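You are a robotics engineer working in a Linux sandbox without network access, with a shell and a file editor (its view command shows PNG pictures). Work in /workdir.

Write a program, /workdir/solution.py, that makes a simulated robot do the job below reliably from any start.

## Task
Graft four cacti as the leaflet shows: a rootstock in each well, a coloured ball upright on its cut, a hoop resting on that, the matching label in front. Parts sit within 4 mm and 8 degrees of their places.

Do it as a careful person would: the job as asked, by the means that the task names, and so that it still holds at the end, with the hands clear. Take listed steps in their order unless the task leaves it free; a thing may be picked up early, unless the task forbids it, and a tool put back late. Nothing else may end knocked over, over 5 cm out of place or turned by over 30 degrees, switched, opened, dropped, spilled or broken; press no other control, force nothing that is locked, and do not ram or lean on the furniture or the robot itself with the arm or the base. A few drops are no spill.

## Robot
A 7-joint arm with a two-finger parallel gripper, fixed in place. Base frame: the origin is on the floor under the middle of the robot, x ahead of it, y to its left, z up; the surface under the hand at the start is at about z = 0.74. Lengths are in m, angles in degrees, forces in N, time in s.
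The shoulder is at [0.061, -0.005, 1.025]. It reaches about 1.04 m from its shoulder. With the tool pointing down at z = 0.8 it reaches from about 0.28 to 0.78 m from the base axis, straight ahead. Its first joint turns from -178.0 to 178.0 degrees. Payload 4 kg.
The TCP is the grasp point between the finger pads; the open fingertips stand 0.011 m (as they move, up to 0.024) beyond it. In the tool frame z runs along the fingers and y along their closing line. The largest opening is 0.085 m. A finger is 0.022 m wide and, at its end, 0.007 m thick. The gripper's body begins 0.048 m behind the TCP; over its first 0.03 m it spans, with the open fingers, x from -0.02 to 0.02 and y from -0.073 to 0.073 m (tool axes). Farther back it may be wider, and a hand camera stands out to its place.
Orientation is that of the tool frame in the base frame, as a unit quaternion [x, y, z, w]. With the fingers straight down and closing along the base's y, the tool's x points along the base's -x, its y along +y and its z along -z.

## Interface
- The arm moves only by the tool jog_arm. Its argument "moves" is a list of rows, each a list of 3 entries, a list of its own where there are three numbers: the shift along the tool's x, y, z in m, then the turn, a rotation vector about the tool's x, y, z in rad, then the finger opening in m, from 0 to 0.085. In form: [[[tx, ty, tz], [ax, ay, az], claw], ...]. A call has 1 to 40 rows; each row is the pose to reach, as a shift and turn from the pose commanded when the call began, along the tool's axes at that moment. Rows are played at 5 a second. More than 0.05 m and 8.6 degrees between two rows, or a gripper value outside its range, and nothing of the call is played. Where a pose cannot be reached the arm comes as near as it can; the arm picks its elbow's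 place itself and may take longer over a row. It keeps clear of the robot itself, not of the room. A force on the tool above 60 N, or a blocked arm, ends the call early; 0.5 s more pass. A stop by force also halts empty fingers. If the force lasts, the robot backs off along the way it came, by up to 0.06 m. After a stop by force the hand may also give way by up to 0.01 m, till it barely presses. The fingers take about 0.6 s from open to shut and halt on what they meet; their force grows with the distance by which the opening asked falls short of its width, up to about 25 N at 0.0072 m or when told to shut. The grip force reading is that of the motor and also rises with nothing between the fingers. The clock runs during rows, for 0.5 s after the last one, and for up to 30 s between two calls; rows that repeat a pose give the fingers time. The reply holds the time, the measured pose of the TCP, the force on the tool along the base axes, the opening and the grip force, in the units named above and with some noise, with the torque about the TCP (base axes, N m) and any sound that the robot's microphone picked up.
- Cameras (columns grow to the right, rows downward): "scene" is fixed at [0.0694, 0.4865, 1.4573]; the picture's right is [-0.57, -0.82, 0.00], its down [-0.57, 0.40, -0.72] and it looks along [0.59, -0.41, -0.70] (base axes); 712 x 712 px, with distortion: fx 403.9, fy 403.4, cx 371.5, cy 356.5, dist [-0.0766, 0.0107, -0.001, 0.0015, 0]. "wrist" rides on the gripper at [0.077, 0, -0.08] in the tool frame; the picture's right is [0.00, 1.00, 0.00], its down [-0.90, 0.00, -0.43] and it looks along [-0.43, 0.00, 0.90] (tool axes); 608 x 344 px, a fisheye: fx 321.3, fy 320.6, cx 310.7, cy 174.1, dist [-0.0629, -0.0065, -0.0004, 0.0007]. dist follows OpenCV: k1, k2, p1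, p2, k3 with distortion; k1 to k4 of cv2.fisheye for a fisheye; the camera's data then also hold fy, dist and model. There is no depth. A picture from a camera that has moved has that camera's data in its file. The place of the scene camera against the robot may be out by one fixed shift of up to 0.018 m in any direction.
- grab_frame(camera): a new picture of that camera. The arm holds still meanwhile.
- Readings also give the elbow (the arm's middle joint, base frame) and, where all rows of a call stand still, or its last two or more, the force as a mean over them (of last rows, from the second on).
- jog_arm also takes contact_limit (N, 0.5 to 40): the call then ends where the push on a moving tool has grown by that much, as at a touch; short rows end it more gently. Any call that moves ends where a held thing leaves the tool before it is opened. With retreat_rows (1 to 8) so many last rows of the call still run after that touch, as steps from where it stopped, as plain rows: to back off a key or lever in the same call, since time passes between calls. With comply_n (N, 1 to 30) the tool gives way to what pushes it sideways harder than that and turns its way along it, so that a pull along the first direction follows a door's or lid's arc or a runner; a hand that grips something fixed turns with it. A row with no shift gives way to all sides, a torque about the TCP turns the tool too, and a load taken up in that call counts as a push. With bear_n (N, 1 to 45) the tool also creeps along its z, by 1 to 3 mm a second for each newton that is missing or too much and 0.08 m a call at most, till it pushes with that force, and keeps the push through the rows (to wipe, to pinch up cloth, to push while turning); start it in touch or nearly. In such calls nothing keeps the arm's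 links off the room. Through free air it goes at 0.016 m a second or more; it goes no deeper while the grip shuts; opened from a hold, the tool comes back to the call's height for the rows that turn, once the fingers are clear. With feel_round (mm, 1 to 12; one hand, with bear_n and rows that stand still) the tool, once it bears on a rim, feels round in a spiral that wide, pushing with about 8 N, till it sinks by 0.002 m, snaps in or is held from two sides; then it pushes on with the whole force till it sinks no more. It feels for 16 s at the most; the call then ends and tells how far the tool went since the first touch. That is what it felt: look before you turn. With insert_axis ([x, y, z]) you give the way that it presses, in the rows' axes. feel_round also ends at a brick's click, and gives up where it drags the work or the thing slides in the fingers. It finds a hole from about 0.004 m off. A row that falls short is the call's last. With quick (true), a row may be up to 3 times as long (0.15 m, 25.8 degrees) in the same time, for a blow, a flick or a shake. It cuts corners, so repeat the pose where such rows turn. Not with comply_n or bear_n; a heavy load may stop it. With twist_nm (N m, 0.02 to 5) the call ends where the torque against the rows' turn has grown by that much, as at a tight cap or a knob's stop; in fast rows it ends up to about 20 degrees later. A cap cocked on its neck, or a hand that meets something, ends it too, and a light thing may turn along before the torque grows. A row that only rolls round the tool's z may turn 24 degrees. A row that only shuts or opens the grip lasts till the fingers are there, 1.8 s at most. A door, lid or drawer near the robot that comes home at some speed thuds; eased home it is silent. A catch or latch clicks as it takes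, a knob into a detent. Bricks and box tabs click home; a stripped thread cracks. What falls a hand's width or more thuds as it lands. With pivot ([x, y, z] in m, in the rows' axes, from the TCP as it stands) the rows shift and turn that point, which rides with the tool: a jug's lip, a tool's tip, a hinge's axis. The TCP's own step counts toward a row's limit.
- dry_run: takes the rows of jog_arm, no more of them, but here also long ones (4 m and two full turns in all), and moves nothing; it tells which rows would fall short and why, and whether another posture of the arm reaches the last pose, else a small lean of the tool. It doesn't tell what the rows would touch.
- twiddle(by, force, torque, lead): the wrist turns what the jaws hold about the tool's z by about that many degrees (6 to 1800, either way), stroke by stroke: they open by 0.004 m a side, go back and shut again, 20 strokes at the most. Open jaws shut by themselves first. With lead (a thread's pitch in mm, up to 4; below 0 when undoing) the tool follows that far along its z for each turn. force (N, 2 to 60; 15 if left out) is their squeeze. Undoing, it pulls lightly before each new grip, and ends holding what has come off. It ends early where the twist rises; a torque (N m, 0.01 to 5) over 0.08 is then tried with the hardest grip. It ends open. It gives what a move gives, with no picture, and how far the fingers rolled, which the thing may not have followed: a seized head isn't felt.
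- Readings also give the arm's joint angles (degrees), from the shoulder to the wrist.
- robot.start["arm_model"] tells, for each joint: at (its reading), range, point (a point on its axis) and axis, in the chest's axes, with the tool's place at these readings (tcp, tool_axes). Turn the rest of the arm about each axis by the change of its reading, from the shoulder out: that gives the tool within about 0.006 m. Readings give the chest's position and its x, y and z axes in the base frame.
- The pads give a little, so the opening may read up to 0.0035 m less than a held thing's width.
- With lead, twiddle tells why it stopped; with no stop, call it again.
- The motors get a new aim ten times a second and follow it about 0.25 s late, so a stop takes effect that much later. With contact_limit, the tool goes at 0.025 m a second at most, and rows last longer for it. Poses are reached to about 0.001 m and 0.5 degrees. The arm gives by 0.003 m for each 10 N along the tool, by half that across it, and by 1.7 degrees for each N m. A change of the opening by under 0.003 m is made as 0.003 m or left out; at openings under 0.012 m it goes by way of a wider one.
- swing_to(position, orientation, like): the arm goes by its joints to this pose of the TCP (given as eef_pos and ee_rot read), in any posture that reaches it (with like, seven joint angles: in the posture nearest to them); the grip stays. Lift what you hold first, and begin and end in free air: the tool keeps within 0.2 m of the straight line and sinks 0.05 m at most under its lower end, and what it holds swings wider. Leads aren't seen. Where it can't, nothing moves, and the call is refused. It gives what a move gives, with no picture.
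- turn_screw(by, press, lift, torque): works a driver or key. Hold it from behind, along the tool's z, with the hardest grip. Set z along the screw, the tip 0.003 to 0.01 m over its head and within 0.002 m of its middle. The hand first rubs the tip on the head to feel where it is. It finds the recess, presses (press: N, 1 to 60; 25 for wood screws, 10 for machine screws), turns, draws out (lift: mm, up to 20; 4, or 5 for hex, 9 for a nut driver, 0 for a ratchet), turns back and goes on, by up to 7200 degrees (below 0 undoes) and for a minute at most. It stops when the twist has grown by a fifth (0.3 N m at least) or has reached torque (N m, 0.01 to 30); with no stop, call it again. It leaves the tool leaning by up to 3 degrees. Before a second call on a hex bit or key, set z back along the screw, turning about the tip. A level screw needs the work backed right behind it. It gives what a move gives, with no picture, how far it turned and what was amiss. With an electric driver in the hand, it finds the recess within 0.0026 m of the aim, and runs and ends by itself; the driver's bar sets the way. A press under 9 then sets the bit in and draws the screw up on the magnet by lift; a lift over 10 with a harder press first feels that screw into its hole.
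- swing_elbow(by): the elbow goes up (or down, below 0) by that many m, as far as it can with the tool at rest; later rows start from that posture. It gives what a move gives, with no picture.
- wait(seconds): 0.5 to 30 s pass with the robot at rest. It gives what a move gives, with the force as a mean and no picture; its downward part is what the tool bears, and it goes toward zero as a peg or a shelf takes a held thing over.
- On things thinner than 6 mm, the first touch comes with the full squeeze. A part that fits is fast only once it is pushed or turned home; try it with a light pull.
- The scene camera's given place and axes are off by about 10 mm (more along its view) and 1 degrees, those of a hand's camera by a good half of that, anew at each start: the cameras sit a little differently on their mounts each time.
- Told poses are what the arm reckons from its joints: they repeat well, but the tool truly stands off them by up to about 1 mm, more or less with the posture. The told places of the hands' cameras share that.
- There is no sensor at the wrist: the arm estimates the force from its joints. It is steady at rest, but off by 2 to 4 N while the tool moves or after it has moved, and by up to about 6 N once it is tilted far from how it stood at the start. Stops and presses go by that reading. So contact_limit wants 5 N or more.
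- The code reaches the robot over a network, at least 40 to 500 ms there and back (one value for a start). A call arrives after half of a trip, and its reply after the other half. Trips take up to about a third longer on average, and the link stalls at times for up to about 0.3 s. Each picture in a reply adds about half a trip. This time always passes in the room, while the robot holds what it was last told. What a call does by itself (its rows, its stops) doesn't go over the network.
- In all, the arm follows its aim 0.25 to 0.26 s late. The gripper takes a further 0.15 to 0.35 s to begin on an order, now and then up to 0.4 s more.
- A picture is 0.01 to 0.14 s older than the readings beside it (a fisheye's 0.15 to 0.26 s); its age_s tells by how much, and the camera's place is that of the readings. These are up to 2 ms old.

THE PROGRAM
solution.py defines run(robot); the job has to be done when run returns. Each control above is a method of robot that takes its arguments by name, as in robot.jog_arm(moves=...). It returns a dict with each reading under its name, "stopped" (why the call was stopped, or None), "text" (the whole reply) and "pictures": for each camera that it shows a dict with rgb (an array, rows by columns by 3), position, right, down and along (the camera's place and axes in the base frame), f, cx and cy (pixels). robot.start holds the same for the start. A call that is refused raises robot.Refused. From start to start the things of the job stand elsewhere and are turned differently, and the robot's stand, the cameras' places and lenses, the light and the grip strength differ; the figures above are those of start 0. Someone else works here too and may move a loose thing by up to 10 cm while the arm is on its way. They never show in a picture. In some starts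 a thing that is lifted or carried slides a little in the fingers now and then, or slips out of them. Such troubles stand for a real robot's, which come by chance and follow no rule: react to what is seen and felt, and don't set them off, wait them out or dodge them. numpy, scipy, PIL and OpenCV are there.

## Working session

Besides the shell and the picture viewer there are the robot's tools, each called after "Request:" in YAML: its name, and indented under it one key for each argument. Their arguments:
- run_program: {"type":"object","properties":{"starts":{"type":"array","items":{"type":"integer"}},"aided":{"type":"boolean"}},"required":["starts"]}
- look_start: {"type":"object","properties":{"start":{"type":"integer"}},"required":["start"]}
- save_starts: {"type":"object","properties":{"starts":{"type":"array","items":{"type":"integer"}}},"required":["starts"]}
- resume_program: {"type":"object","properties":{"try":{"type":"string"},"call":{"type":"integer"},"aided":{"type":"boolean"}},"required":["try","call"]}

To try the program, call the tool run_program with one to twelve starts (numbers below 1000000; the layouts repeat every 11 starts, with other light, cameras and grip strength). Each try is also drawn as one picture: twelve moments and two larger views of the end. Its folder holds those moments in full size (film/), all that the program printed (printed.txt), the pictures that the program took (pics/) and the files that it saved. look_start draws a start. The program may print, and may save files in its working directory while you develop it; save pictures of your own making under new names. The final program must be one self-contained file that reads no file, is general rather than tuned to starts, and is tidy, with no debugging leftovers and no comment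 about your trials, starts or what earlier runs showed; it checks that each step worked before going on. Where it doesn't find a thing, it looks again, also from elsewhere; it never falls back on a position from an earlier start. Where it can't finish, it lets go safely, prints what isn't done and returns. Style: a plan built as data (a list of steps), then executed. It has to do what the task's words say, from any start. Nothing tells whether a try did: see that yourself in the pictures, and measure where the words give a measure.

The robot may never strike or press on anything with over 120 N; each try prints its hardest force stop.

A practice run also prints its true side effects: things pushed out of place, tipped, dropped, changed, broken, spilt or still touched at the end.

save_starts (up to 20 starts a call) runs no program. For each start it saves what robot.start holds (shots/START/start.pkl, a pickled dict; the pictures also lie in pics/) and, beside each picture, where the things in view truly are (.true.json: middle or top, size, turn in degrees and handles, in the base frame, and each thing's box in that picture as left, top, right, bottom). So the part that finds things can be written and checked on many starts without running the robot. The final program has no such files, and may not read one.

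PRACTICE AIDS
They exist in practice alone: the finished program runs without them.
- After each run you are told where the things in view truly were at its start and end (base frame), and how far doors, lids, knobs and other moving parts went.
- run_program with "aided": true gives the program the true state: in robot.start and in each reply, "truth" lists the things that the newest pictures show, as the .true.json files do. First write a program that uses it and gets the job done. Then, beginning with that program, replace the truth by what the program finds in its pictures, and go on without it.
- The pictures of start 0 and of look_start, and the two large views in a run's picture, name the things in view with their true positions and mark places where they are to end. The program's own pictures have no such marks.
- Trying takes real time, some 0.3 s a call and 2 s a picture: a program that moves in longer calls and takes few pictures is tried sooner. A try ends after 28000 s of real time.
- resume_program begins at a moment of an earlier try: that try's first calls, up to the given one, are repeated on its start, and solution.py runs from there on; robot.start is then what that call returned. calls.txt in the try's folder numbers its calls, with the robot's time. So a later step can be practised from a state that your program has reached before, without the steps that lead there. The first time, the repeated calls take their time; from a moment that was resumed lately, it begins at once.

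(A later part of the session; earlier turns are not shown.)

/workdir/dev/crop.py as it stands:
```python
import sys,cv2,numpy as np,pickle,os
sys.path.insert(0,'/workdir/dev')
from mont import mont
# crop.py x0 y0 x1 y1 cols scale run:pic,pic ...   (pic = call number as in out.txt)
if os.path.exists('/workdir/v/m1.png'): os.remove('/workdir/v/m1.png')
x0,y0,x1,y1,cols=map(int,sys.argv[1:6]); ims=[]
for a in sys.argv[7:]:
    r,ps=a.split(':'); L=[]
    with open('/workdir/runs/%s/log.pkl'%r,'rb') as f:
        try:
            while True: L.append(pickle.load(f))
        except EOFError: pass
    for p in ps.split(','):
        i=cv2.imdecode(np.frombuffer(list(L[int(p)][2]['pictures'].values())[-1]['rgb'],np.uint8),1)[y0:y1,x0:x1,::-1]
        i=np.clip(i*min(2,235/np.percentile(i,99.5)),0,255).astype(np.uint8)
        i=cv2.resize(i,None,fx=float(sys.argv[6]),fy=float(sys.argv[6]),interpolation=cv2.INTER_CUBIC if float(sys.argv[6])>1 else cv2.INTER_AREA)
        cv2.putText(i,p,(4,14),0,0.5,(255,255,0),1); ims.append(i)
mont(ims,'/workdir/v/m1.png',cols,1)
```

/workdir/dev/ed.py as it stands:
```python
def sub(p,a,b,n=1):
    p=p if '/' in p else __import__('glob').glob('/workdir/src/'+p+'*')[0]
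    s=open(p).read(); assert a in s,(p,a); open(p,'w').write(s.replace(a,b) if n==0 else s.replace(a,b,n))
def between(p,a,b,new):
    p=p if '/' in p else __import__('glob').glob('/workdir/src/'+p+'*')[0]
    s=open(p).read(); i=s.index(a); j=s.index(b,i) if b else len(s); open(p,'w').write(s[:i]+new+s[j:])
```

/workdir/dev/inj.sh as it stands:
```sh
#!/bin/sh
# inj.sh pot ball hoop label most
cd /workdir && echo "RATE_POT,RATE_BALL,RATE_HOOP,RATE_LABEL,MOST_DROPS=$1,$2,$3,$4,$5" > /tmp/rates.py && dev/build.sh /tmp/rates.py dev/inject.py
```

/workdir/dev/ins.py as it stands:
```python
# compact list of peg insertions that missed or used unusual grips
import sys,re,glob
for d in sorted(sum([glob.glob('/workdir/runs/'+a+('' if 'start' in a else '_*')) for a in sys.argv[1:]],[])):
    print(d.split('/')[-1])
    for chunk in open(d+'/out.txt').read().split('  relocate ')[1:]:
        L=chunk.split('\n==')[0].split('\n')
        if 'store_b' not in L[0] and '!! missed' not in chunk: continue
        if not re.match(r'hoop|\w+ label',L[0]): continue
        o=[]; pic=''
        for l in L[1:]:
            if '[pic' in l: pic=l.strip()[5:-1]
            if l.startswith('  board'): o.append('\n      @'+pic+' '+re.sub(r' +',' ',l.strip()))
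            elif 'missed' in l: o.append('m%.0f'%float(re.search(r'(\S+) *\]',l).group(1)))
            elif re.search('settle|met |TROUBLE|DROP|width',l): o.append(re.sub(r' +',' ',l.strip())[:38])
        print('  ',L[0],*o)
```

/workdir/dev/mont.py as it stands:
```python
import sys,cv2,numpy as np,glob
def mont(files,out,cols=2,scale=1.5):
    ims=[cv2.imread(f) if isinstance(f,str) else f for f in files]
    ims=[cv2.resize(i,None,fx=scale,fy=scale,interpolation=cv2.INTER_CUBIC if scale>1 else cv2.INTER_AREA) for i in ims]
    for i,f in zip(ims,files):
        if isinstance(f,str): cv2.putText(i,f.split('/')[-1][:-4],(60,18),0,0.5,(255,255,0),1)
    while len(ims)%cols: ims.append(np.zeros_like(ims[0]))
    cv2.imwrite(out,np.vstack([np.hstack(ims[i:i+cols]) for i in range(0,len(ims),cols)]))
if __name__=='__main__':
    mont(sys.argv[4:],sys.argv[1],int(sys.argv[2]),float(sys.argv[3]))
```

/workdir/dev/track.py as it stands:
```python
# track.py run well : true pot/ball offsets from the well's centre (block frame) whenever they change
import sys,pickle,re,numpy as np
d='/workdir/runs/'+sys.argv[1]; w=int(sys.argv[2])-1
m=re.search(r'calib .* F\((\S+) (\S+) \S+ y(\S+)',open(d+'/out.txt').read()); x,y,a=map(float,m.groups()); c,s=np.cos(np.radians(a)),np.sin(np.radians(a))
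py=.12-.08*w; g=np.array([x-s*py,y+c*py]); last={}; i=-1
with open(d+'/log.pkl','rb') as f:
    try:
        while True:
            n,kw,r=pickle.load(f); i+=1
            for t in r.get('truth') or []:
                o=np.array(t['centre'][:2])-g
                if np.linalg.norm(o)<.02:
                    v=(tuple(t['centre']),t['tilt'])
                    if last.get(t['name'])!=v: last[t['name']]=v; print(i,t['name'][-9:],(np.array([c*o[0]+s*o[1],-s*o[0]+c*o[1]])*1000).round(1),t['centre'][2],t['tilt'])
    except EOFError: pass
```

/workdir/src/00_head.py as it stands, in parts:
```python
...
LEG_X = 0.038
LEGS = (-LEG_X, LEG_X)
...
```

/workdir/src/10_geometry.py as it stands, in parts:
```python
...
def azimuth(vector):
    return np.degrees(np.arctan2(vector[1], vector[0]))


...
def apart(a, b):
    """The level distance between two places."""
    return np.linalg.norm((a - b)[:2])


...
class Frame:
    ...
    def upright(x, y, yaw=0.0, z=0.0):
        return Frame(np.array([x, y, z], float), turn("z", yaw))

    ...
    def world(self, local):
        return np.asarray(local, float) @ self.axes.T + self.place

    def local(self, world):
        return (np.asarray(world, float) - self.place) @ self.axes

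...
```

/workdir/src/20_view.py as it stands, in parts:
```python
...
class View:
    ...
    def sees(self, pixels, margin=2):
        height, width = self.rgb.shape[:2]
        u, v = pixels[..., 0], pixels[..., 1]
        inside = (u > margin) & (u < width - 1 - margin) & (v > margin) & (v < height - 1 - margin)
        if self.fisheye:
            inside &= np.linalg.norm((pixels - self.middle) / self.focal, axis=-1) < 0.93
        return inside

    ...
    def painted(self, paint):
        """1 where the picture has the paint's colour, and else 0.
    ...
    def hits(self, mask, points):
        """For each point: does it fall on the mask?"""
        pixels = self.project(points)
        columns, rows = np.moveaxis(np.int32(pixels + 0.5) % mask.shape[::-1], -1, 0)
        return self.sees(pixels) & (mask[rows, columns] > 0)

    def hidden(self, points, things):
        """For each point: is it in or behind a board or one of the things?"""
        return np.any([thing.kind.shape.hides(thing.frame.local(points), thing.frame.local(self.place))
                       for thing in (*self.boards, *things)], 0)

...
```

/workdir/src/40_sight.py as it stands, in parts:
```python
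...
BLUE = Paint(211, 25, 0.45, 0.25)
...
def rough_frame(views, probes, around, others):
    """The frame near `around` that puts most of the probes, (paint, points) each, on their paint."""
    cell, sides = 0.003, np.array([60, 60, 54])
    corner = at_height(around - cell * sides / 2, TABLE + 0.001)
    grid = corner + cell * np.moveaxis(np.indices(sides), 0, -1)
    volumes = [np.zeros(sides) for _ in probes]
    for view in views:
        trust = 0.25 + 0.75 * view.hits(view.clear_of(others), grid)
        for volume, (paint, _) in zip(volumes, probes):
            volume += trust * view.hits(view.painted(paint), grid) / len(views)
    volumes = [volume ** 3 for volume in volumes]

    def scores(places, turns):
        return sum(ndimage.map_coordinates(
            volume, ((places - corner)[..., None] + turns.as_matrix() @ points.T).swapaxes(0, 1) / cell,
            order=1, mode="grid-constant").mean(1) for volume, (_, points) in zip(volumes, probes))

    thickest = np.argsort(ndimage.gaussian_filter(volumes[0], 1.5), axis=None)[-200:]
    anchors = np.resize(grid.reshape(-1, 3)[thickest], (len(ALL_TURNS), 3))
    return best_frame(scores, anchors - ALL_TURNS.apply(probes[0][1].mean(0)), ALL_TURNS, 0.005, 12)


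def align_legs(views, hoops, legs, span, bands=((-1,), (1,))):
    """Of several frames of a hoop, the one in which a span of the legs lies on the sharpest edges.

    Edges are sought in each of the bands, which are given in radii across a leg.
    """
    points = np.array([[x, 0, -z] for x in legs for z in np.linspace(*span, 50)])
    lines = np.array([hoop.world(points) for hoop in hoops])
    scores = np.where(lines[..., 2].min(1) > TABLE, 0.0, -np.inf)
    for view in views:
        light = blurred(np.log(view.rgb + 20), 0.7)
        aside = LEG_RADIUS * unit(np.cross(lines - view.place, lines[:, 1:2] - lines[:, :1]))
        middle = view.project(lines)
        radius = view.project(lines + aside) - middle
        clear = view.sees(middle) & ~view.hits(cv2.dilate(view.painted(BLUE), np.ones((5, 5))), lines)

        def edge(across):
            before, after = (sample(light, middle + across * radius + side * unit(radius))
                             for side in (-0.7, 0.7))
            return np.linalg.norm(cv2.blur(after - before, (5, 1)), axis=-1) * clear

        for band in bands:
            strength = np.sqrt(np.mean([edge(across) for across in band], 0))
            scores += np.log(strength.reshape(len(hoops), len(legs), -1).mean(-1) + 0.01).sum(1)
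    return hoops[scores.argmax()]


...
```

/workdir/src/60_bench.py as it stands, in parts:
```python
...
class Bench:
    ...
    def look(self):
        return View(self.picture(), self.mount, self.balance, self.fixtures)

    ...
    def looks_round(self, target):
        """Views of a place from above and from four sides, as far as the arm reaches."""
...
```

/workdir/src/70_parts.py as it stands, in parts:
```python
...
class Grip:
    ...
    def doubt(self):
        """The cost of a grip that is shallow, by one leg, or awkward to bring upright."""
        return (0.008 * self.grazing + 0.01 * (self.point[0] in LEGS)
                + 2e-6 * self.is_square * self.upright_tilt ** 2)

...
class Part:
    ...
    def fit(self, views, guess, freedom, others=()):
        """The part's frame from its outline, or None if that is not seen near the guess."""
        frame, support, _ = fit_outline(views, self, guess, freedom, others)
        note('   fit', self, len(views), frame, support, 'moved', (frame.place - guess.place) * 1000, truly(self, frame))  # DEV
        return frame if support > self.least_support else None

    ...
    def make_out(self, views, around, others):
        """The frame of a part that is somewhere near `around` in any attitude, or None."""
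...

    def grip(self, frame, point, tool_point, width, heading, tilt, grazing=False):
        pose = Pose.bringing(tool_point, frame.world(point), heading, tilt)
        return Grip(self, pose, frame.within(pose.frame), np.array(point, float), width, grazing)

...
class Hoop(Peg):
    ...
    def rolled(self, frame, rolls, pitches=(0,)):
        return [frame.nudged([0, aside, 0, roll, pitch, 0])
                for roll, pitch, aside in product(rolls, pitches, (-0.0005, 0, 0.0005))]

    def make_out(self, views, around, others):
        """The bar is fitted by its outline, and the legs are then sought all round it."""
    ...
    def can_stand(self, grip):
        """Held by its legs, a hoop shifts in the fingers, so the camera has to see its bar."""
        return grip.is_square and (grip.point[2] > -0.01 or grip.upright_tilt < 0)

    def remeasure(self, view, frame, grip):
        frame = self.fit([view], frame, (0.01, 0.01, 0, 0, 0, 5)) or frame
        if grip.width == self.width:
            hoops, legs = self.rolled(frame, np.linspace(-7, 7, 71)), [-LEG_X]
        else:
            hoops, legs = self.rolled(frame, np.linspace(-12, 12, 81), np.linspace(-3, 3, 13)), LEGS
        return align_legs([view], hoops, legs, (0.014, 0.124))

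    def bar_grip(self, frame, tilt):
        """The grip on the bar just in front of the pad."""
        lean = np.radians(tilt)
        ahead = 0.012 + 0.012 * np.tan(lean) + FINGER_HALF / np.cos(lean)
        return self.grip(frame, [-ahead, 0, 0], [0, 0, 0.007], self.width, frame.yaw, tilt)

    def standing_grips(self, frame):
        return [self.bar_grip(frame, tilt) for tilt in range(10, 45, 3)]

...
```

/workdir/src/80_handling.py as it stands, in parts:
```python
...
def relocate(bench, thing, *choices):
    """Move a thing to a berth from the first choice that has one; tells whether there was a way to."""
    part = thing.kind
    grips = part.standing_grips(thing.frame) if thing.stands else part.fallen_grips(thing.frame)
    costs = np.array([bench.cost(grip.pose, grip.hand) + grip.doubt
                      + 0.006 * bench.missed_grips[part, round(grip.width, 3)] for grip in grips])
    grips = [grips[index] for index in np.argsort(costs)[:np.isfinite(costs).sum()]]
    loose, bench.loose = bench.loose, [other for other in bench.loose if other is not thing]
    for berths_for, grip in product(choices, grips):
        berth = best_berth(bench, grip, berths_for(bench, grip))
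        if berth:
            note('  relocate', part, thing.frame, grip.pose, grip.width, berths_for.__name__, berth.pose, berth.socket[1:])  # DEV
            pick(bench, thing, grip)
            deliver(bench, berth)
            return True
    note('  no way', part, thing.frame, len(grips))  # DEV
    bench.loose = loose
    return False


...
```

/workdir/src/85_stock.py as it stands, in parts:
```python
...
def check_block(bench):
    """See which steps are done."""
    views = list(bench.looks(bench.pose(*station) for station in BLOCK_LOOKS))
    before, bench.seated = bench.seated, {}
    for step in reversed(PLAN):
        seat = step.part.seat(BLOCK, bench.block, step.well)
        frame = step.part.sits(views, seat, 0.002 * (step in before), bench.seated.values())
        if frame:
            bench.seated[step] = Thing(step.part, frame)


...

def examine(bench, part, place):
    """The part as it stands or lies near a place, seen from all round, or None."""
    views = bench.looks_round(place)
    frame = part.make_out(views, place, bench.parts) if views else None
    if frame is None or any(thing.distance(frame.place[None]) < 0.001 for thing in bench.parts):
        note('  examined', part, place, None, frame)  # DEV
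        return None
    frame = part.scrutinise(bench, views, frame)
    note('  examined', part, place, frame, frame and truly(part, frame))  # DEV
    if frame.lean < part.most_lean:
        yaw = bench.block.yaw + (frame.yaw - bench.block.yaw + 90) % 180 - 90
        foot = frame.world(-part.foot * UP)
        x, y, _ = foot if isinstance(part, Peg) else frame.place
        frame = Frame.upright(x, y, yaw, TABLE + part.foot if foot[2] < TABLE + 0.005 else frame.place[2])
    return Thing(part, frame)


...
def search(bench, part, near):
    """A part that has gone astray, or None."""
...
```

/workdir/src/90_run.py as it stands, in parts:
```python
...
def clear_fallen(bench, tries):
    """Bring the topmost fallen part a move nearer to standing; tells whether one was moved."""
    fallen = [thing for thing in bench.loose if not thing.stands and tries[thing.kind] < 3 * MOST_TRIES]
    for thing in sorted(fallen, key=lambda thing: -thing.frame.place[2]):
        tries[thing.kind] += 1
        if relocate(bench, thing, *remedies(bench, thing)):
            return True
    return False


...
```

```bash
cd /workdir && cat > dev/fitstats.py <<'E'
import glob,re,sys,numpy as np,collections
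D=collections.defaultdict(list)
for d in sorted(sum([glob.glob('/workdir/runs/'+a+('' if 'start' in a else '_*')) for a in sys.argv[1:]],[])):
    hoops=[]
    for l in open(d+'/out.txt'):
        if '[pic' in l: hoops=[]
        m=re.search(r'fit (?:\w+ )?(\w+) 2 F\((\S+) (\S+) .*?\) (\S+) moved \[(.*?)\] TRUE-est \[(.*?)\] yaw \S+ tilt (\d+)',l)
        if not m: continue
        p=np.array([float(m.group(2)),float(m.group(3))]); k=m.group(1)
        if k=='hoop': hoops.append(p)
        elif k in('ball','rootstock') and any(np.linalg.norm(p-h)<.02 for h in hoops): k+='+hoop'
        mv,e=(np.array(list(map(float,m.group(i).split()))) for i in (5,6))
        if np.linalg.norm(mv+e)<6: D[k].append([*mv,*e,float(m.group(4))])
np.set_printoptions(precision=2,suppress=True)
for k,v in D.items():
    v=np.array(v); print(k,len(v),'err mean',v[:,3:6].mean(0),'sd',v[:,3:6].std(0),'|moved|',np.percentile(np.linalg.norm(v[:,:3],axis=1),[50,95,99,100]),'xy',np.percentile(np.linalg.norm(v[:,:2],axis=1),[50,95,99,100]),'support',np.percentile(v[:,6],[0,1,5,50]))
E
python3 dev/fitstats.py 019 020 021 022 023; grep "fit red ball 2" runs/023_start111/out.txt | cut -c1-170 | sed -n '3,12p'; python3 dev/crop.py 0 0 608 344 2 1.1 023_start106:311 023_start111:376 023_start109:366,360
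```

```text
rootstock 1146 err mean [0.52 0.1  0.99] sd [0.76 0.52 0.54] |moved| [1.48 2.3  2.71 3.35] xy [0.96 1.88 2.3  2.92] support [0.46 0.57 0.62 0.69]
ball 721 err mean [ 0.51 -0.32 -0.34] sd [0.59 0.46 0.39] |moved| [0.87 2.46 4.06 6.76] xy [0.7  2.27 4.02 6.76] support [0.67 0.76 0.88 0.97]
hoop 513 err mean [ 0.46 -0.4  -0.52] sd [0.83 0.6  0.38] |moved| [1.1  1.94 2.21 3.05] xy [0.91 1.73 1.96 2.92] support [0.72 0.75 0.78 0.85]
ball+hoop 514 err mean [ 0.18 -0.23  0.18] sd [0.9  0.51 0.79] |moved| [1.05 2.54 3.68 4.61] xy [0.8  2.26 3.62 4.44] support [0.62 0.73 0.77 0.89]
rootstock+hoop 514 err mean [0.92 0.04 0.63] sd [0.98 0.55 0.75] |moved| [1.47 2.47 2.87 3.3 ] xy [1.07 2.22 2.68 2.83] support [0.47 0.54 0.6  0.69]
label 167 err mean [ 0.21  0.11 -0.13] sd [0.76 0.57 0.73] |moved| [1.06 2.4  2.82 3.33] xy [0.82 2.11 2.56 2.84] support [0.65 0.7  0.78 0.85]
   fit red ball 2 F(0.5785 -0.0735 0.8523 y-1.0 l0.0) 0.9667 moved [-1.354 -1.349  1.338] TRUE-est [ 1.5  0.5 -1.3] yaw -98.0 tilt 0
   fit red ball 2 F(0.5790 -0.0732 0.8519 y-1.0 l0.0) 0.95 moved [-0.912 -1.067  0.854] TRUE-est [ 1.   0.2 -0.9] yaw -98.0 tilt 0
   fit red ball 2 F(0.5786 -0.0736 0.8523 y-1.0 l0.0) 0.8583 moved [-1.23  -1.541  1.275] TRUE-est [ 1.4  0.6 -1.3] yaw -98.0 tilt 0
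   fit red ball 2 F(0.5792 -0.0730 0.8517 y-1.0 l0.0) 0.95 moved [-0.667 -0.848  0.707] TRUE-est [ 0.8 -0.  -0.7] yaw -98.0 tilt 0
   fit red ball 2 F(0.5793 -0.0731 0.8516 y-1.0 l0.0) 0.9583 moved [-0.613 -1.019  0.594] TRUE-est [ 0.7  0.1 -0.6] yaw -98.0 tilt 0
   fit red ball 2 F(0.5790 -0.0735 0.8521 y-1.0 l0.0) 0.95 moved [-0.911 -1.348  1.068] TRUE-est [ 1.   0.5 -1.1] yaw -98.0 tilt 0
   fit red ball 2 F(0.5789 -0.0733 0.8521 y-1.0 l0.0) 0.975 moved [-1.    -1.211  1.123] TRUE-est [ 1.1  0.3 -1.1] yaw -98.0 tilt 0
   fit red ball 2 F(0.5790 -0.0731 0.8518 y-1.0 l0.0) 0.9833 moved [-0.836 -0.968  0.829] TRUE-est [ 1.   0.1 -0.8] yaw -98.0 tilt 0
   fit red ball 2 F(0.5810 -0.0746 0.8521 y-1.0 l0.0) 0.9667 moved [ 1.133 -2.5    1.106] TRUE-est [ 1.  -0.4 -1.1] yaw -98.0 tilt 0
   fit red ball 2 F(0.5812 -0.0746 0.8517 y-1.0 l0.0) 0.9583 moved [ 1.355 -2.541  0.677] TRUE-est [ 0.8 -0.4 -0.7] yaw -98.0 tilt 0
```

View /workdir/v/m1.png

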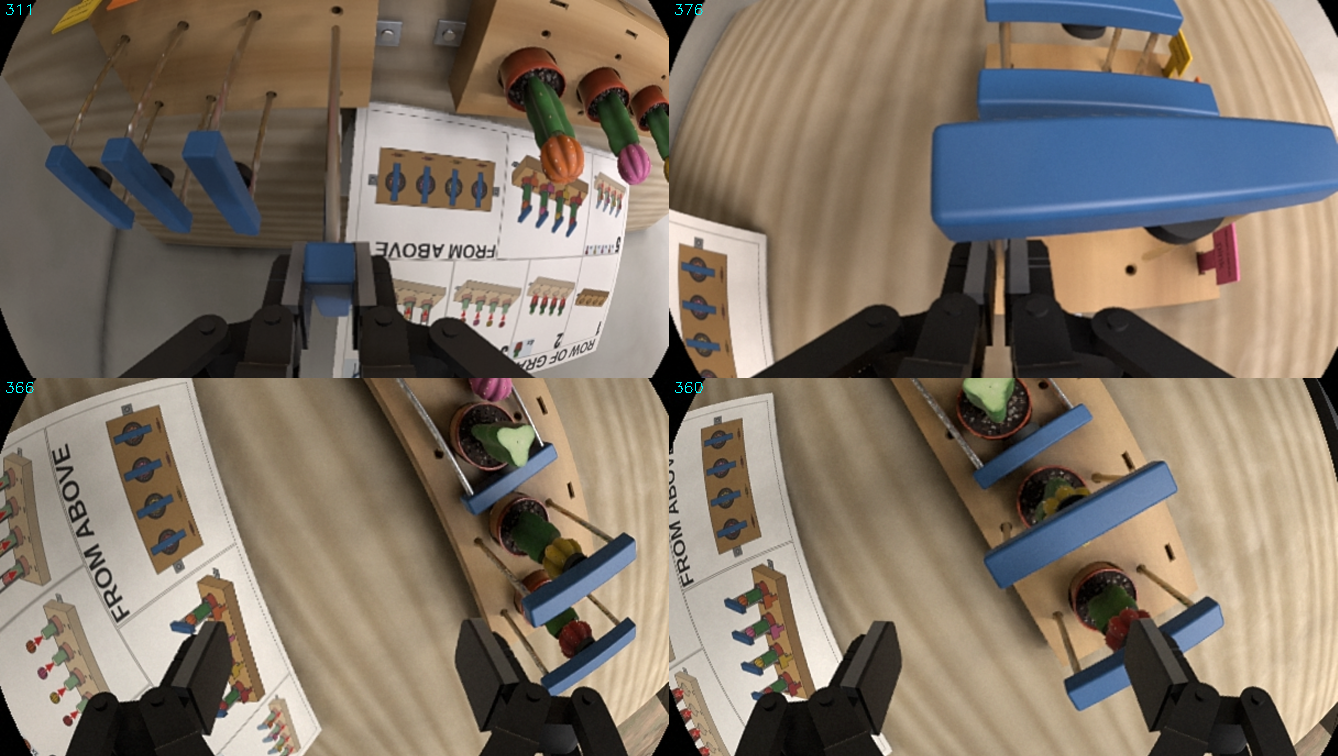

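```bash
cd /workdir && export OMP_NUM_THREADS=1 && python3 - <<'E'
exec(open('dev/ed.py').read())
between('70','''        """Held by its legs, a hoop shifts''','''    def bar_grip(''','''        """Held by its legs, a hoop shifts in the fingers, so the camera has to see its bar."""
        by_legs = grip.point[2] < -0.01
        return grip.width == self.width or (by_legs and grip.is_square and grip.upright_tilt < 0)

    def doubt(self, point):
        x, _, z = point
        return 0.01 * (x != 0) + 0.02 * (z > -0.01)

    def remeasure(self, view, frame, grip):
        seen = self.fit([view], frame, (0.01, 0.01, 0, 0, 0, 5)) or frame
        if grip.width == self.width:
            hoops, legs = self.rolled(seen, np.linspace(-7, 7, 71)), [-LEG_X]
        else:
            _, y, z = seen.local(frame.world(grip.point))
            sway = np.linspace(-3, 3, 21)
            hoops, legs = self.rolled(seen, azimuth([-z, y]) + sway, sway), LEGS
        return align_legs([view], hoops, legs, (0.014 - grip.point[2], 0.124))

''')
sub('70','''        """The cost of a grip that is shallow, by one leg, or awkward to bring upright."""
        return (0.008 * self.grazing + 0.01 * (self.point[0] in LEGS)
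''','''        """The cost of a grip that is shallow, at a poor point, or awkward to bring upright."""
        return (0.008 * self.grazing + self.part.doubt(self.point)
''')
sub('70','''    def grip(self, frame, point, tool_point''','''    def doubt(self, point):
        """The cost of gripping the part at this point."""
        return 0.0

    def grip(self, frame, point, tool_point''')
sub('40','''        clear = view.sees(middle) & ~view.hits(cv2.dilate(view.painted(BLUE), np.ones((5, 5))), lines)
''','''        clear = (view.sees(middle) & ~view.hidden(lines[:, ::5], ()).repeat(5, 1)
                 & ~view.hits(cv2.dilate(view.painted(BLUE), np.ones((5, 5))), lines))
''')
between('85','''def examine(bench''','''    if frame is None or any''','''def examine(bench, part, place):
    """The part as it stands or lies near a place, seen from all round, or None."""
    for _ in range(2):
        views = bench.looks_round(place)
        frame = part.make_out(views, place, bench.parts) if views else None
        if frame is None or apart(frame.place, place) < 0.05:
            break
        place = frame.place
''')
sub('85','0.002 * (step in before)','0.0007 * (step in before)')
sub('90','''            return True
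    return False
''','''            return True
        if tries[thing.kind] % 3 == 0:
            bench.loose.remove(thing)
    return False
''')
sub('90','''    """Bring the topmost fallen part a move nearer to standing; tells whether one was moved."""''','''    """Bring the topmost fallen part a move nearer to standing; tells whether one was moved.

    A part that can't be moved is forgotten now and then, so that it gets a fresh look.
    """''')
E
python3 dev/exams.py hoop 1 021 022 023
```

```text
71
cases
6
bad
022_start103@557 hoop tilt 2 ['19/22.6']
022_start103@571 hoop tilt 2 ['4/3.5']
022_start103@601 hoop tilt 0 ['none']
022_start108@805 hoop tilt 2 ['2/4.0']
023_start109@366 hoop tilt 90 ['85/1.8']
023_start111@233 hoop tilt 9 ['12/4.8']
```

```bash
cd /workdir && export OMP_NUM_THREADS=1 && python3 dev/exam.py @601 022_start103 2>&1 | cut -c1-200 | tail
```

```text
   fit hoop 5 F(0.6172 0.0145 0.9011 y-172.2 l0.0) 0.25096525096525096
   fit hoop 5 F(0.5966 0.0122 0.9060 y-173.1 l0.0) 0.6051502145922747
   fit hoop 5 F(0.5966 0.0122 0.9060 y-173.1 l0.0) 0.6051502145922747
022_start103@601 hoop sup 0.61 lean 0 | true at [-0.01   0.     0.844] tilt 0 err [ 0.4 -0.2  0. ]
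```

View /workdir/v/m1.png

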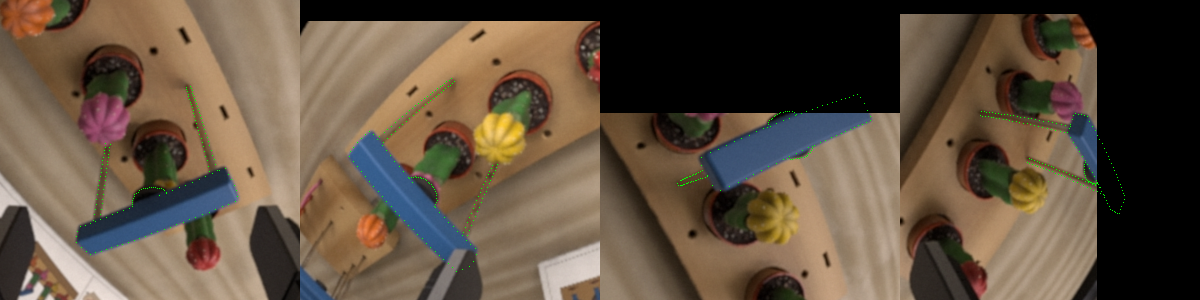

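```bash
cd /workdir && sed -i 's/np.array(\[60, 60, 54\])/np.array([64, 64, 60])/' src/40_sight.py && dev/inj.sh 0 0 0 .7 3
```

```text
(no output)
```

Request:
run_program:
  starts: [113,114,115,116]
  aided: true

```text
start 113: the program crashed; ended at 1972 s after 1015 calls; force stops 0; side effects: none; picture: runs/024_start113/film.png
truly, at the start (base frame, m): potted rootstock middle [0.659, 0.135, 0.785], turned 145.0 degrees; red cactus ball middle [0.509, 0.131, 0.753], turned -168.0 degrees; grafting hoop middle [0.539, -0.38, 0.812], turned -10.0 degrees; red plant label middle [0.442, -0.411, 0.782], turned -100.0 degrees; potted rootstock middle [0.656, 0.247, 0.785], turned -100.0 degrees; yellow cactus ball middle [0.585, 0.113, 0.753], turned -108.0 degrees; grafting hoop middle [0.53, -0.429, 0.812], turned -10.0 degrees; yellow plant label middle [0.424, -0.51, 0.782], turned -100.0 degrees; potted rootstock middle [0.788, 0.091, 0.785], turned -134.0 degrees; pink cactus ball middle [0.594, 0.328, 0.753], turned 55.0 degrees; grafting hoop middle [0.521, -0.479, 0.812], turned -10.0 degrees; pink plant label middle [0.451, -0.362, 0.782], turned -100.0 degrees; potted rootstock middle [0.85, 0.169, 0.785], turned -97.0 degrees; orange cactus ball middle [0.443, 0.119, 0.753], turned -70.0 degrees; grafting hoop middle [0.512, -0.528, 0.812], turned -10.0 degrees; orange plant label middle [0.433, -0.461, 0.782], turned -100.0 degrees
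truly, at the end (base frame, m): 
ent call last):
  File "solution.py", line 1834, in execute
    if not clear_fallen(bench, tries):
           ~~~~~~~~~~~~^^^^^^^^^^^^^^
  File "solution.py", line 1794, in clear_fallen
    if relocate(bench, thing, *remedies(bench, thing)):
       ~~~~~~~~^^^^^^^^^^^^^^^^^^^^^^^^^^^^^^^^^^^^^^^
  File "solution.py", line 1575, in relocate
    deliver(bench, berth)
    ~~~~~~~^^^^^^^^^^^^^^
  File "solution.py", line 1553, in deliver
    bench.carry(berth.pose.shifted(part.hover * UP), part.corners(start, end))
    ~~~~~~~~~~~^^^^^^^^^^^^^^^^^^^^^^^^^^^^^^^^^^^^^^^^^^^^^^^^^^^^^^^^^^^^^^^
  File "solution.py", line 1863, in _carry_dropping
    _carry(self, goal, corners)
    ~~~~~~^^^^^^^^^^^^^^^^^^^^^
  File "solution.py", line 997, in carry
    self.arm.move(first, speed=0.05)
    ~~~~~~~~~~~~~^^^^^^^^^^^^^^^^^^^
  File "solution.py", line 802, in move
    stopped = self.play(goals, speed, beyond)
  File "solution.py", line 1867, in _play_dropping
    _drop['left'] -= 1; return _play(self, goals, speed, beyond, **options)
                               ~~~~~^^^^^^^^^^^^^^^^^^^^^^^^^^^^^^^^^^^^^^^
  File "solution.py", line 788, in play
    raise Trouble("it slipped out of the fingers")
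<run_path>.Trouble: it slipped out of the fingers

During handling of the above exception, another exception occurred:

Traceback (most recent call last):
  File "solution.py", line 1921, in run
    try: _run(_Spy(robot))
         ~~~~^^^^^^^^^^^^^
  File "solution.py", line 1846, in run
    execute(bench)
    ~~~~~~~^^^^^^^
  File "solution.py", line 1840, in execute
    let_go(bench)
    ~~~~~~^^^^^^^
  File "solution.py", line 1595, in let_go
    release(arm, max(arm.opening, arm.reading["opening"] + 0.012 * (arm.reading["grasp_force"] > 3)))
    ~~~~~~~^^^^^^^^^^^^^^^^^^^^^^^^^^^^^^^^^^^^^^^^^^^^^^^^^^^^^^^^^^^^^^^^^^^^^^^^^^^^^^^^^^^^^^^^^^
  File "solution.py", line 1545, in release
    arm.set_fingers(opening)
    ~~~~~~~~~~~~~~~^^^^^^^^^
  File "solution.py", line 822, in set_fingers
    self.play([self.pose] * 4, 0.05)
    ~~~~~~~~~^^^^^^^^^^^^^^^^^^^^^^^
  File "solution.py", line 1871, in _play_dropping
    note('  !! DROP', self.load.part, k, frames[-1])
                      ^^^^^^^^^^^^^^
AttributeError: 'NoneType' object has no attribute 'part'

start 114: the program ran to its end; ended at 1257 s after 504 calls; force stops 0; side effects: none; picture: runs/024_start114/film.png
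truly, at the start (base frame, m): potted rootstock middle [0.602, 0.267, 0.785], turned -17.0 degrees; red cactus ball middle [0.488, 0.351, 0.753], turned -81.0 degrees; grafting hoop middle [0.645, -0.247, 0.812], turned 7.0 degrees; red plant label middle [0.562, -0.306, 0.782], turned -83.0 degrees; potted rootstock middle [0.559, 0.405, 0.785], turned -79.0 degrees; yellow cactus ball middle [0.497, 0.241, 0.753], turned -69.0 degrees; grafting hoop middle [0.652, -0.296, 0.812], turned 7.0 degrees; yellow plant label middle [0.575, -0.405, 0.782], turned -83.0 degrees; potted rootstock middle [0.706, 0.209, 0.785], turned -94.0 degrees; pink cactus ball middle [0.424, 0.46, 0.753], turned -10.0 degrees; grafting hoop middle [0.658, -0.346, 0.812], turned 7.0 degrees; pink plant label middle [0.556, -0.256, 0.782], turned -83.0 degrees; potted rootstock middle [0.684, 0.314, 0.785], turned -99.0 degrees; orange cactus ball middle [0.406, 0.204, 0.753], turned -101.0 degrees; grafting hoop middle [0.664, -0.396, 0.812], turned 7.0 degrees; orange plant label middle [0.569, -0.356, 0.782], turned -83.0 degrees
truly, at the end (base frame, m): potted rootstock middle [0.612, -0.026, 0.795], turned -40.0 degrees; red cactus ball middle [0.592, 0.132, 0.853], turned -104.0 degrees; grafting hoop middle [0.592, 0.131, 0.818], turned 7.0 degrees; red plant label middle [0.526, 0.124, 0.788], turned -83.0 degrees; potted rootstock middle [0.591, 0.133, 0.795], turned -102.0 degrees; yellow cactus ball middle [0.603, 0.052, 0.853], turned -92.0 degrees; grafting hoop middle [0.602, 0.052, 0.818], turned 7.0 degrees; yellow plant label middle [0.536, 0.044, 0.788], turned -83.0 degrees; potted rootstock middle [0.623, -0.105, 0.795], turned -117.0 degrees; pink cactus ball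 middle [0.612, -0.028, 0.853], turned -62.0 degrees; grafting hoop middle [0.613, -0.027, 0.818], turned 8.0 degrees; pink plant label middle [0.548, -0.036, 0.788], turned -83.0 degrees; potted rootstock middle [0.602, 0.054, 0.795], turned -121.0 degrees; orange cactus ball middle [0.622, -0.107, 0.853], turned -138.0 degrees; grafting hoop middle [0.622, -0.107, 0.818], turned 8.0 degrees; orange plant label middle [0.557, -0.115, 0.788], turned -83.0 degrees
Trouble with the red label at well 1: it slipped out of the fingers.
Trouble with the yellow label at well 2: it slipped out of the fingers.
Trouble with the red label at well 1: it slipped out of the fingers.
All four cacti are grafted.

start 115: the program ran to its end; ended at 1446 s after 556 calls; force stops 0; side effects: none; picture: runs/024_start115/film.png
truly, at the start (base frame, m): potted rootstock middle [0.613, 0.084, 0.785], turned -21.0 degrees; red cactus ball middle [0.419, 0.072, 0.753], turned -95.0 degrees; grafting hoop middle [0.577, -0.434, 0.812], turned 0.0 degrees; red plant label middle [0.487, -0.482, 0.782], turned -90.0 degrees; potted rootstock middle [0.591, 0.221, 0.785], turned -91.0 degrees; yellow cactus ball middle [0.386, -0.022, 0.753], turned 22.0 degrees; grafting hoop middle [0.577, -0.484, 0.812], turned 0.0 degrees; yellow plant label middle [0.487, -0.582, 0.782], turned -90.0 degrees; potted rootstock middle [0.69, 0.069, 0.785], turned -99.0 degrees; pink cactus ball middle [0.597, 0.297, 0.753], turned -86.0 degrees; grafting hoop middle [0.577, -0.534, 0.812], turned 0.0 degrees; pink plant label middle [0.487, -0.432, 0.782], turned -90.0 degrees; potted rootstock middle [0.712, 0.215, 0.785], turned -110.0 degrees; orange cactus ball middle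 [0.53, 0.158, 0.753], turned -102.0 degrees; grafting hoop middle [0.577, -0.584, 0.812], turned 0.0 degrees; orange plant label middle [0.487, -0.532, 0.782], turned -90.0 degrees
truly, at the end (base frame, m): potted rootstock middle [0.571, -0.292, 0.795], turned -67.0 degrees; red cactus ball middle [0.572, -0.052, 0.853], turned -109.0 degrees; grafting hoop middle [0.572, -0.052, 0.818], turned 0.0 degrees; red plant label middle [0.506, -0.052, 0.788], turned -90.0 degrees; potted rootstock middle [0.572, -0.051, 0.795], turned -119.0 degrees; yellow cactus ball middle [0.572, -0.132, 0.853], turned 7.0 degrees; grafting hoop middle [0.572, -0.133, 0.818], turned 0.0 degrees; yellow plant label middle [0.507, -0.132, 0.788], turned -90.0 degrees; potted rootstock middle [0.572, -0.211, 0.795], turned -129.0 degrees; pink cactus ball middle [0.572, -0.212, 0.853], turned -147.0 degrees; grafting hoop middle [0.572, -0.212, 0.818], turned 0.0 degrees; pink plant label middle [0.506, -0.212, 0.788], turned -90.0 degrees; potted rootstock middle [0.572, -0.131, 0.795], turned -140.0 degrees; orange cactus ball middle [0.571, -0.292, 0.853], turned -147.0 degrees; grafting hoop middle [0.572, -0.292, 0.818], turned 0.0 degrees; orange plant label middle [0.505, -0.292, 0.788], turned -90.0 degrees
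Trouble with the rootstock at well 2: it is no longer there.
Trouble with the yellow label at well 2: it slipped out of the fingers.
Trouble with the yellow label at well 2: it slipped out of the fingers.
Trouble with the yellow label at well 2: it slipped out of the fingers.
All four cacti are grafted.

start 116: the program ran to its end; ended at 1334 s after 593 calls; force stops 0; side effects: none; picture: runs/024_start116/film.png
truly, at the start (base frame, m): potted rootstock middle [0.583, 0.108, 0.785], turned -93.0 degrees; red cactus ball middle [0.541, 0.221, 0.753], turned -78.0 degrees; grafting hoop middle [0.621, -0.405, 0.812], turned 4.0 degrees; red plant label middle [0.535, -0.459, 0.782], turned -86.0 degrees; potted rootstock middle [0.604, 0.194, 0.785], turned -166.0 degrees; yellow cactus ball middle [0.428, -0.015, 0.753], turned -88.0 degrees; grafting hoop middle [0.625, -0.455, 0.812], turned 4.0 degrees; yellow plant label middle [0.541, -0.559, 0.782], turned -86.0 degrees; potted rootstock middle [0.685, 0.055, 0.785], turned -70.0 degrees; pink cactus ball middle [0.439, 0.196, 0.753], turned -110.0 degrees; grafting hoop middle [0.628, -0.505, 0.812], turned 4.0 degrees; pink plant label middle [0.531, -0.409, 0.782], turned -86.0 degrees; potted rootstock middle [0.725, 0.249, 0.785], turned -61.0 degrees; orange cactus ball middle [0.455, 0.14, 0.753], turned -117.0 degrees; grafting hoop middle [0.631, -0.555, 0.812], turned 4.0 degrees; orange plant label middle [0.538, -0.509, 0.782], turned -86.0 degrees
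truly, at the end (base frame, m): potted rootstock middle [0.601, -0.183, 0.795], turned -119.0 degrees; red cactus ball middle [0.591, -0.025, 0.853], turned -105.0 degrees; grafting hoop middle [0.591, -0.024, 0.818], turned 4.0 degrees; red plant label middle [0.526, -0.029, 0.788], turned 94.0 degrees; potted rootstock middle [0.596, -0.103, 0.795], turned 167.0 degrees; yellow cactus ball middle [0.595, -0.104, 0.853], turned -98.0 degrees; grafting hoop middle [0.596, -0.104, 0.818], turned 4.0 degrees; yellow plant label middle [0.531, -0.109, 0.788], turned -86.0 degrees; potted rootstock middle [0.607, -0.263, 0.795], turned -96.0 degrees; pink cactus ball middle [0.602, -0.184, 0.853], turned -151.0 degrees; grafting hoop middle [0.602, -0.185, 0.818], turned 4.0 degrees; pink plant label middle [0.536, -0.189, 0.788], turned -86.0 degrees; potted rootstock middle [0.592, -0.024, 0.795], turned -88.0 degrees; orange cactus ball middle [0.606, -0.265, 0.853], turned -158.0 degrees; grafting hoop middle [0.607, -0.264, 0.818], turned 4.0 degrees; orange plant label middle [0.541, -0.268, 0.788], turned -86.0 degrees
Trouble with the red label at well 1: it slipped out of the fingers.
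Trouble with the yellow label at well 2: the fingers did not close on it.
Trouble with the yellow label at well 2: it slipped out of the fingers.
Trouble with the red label at well 1: it slipped out of the fingers.
All four cacti are grafted.
```

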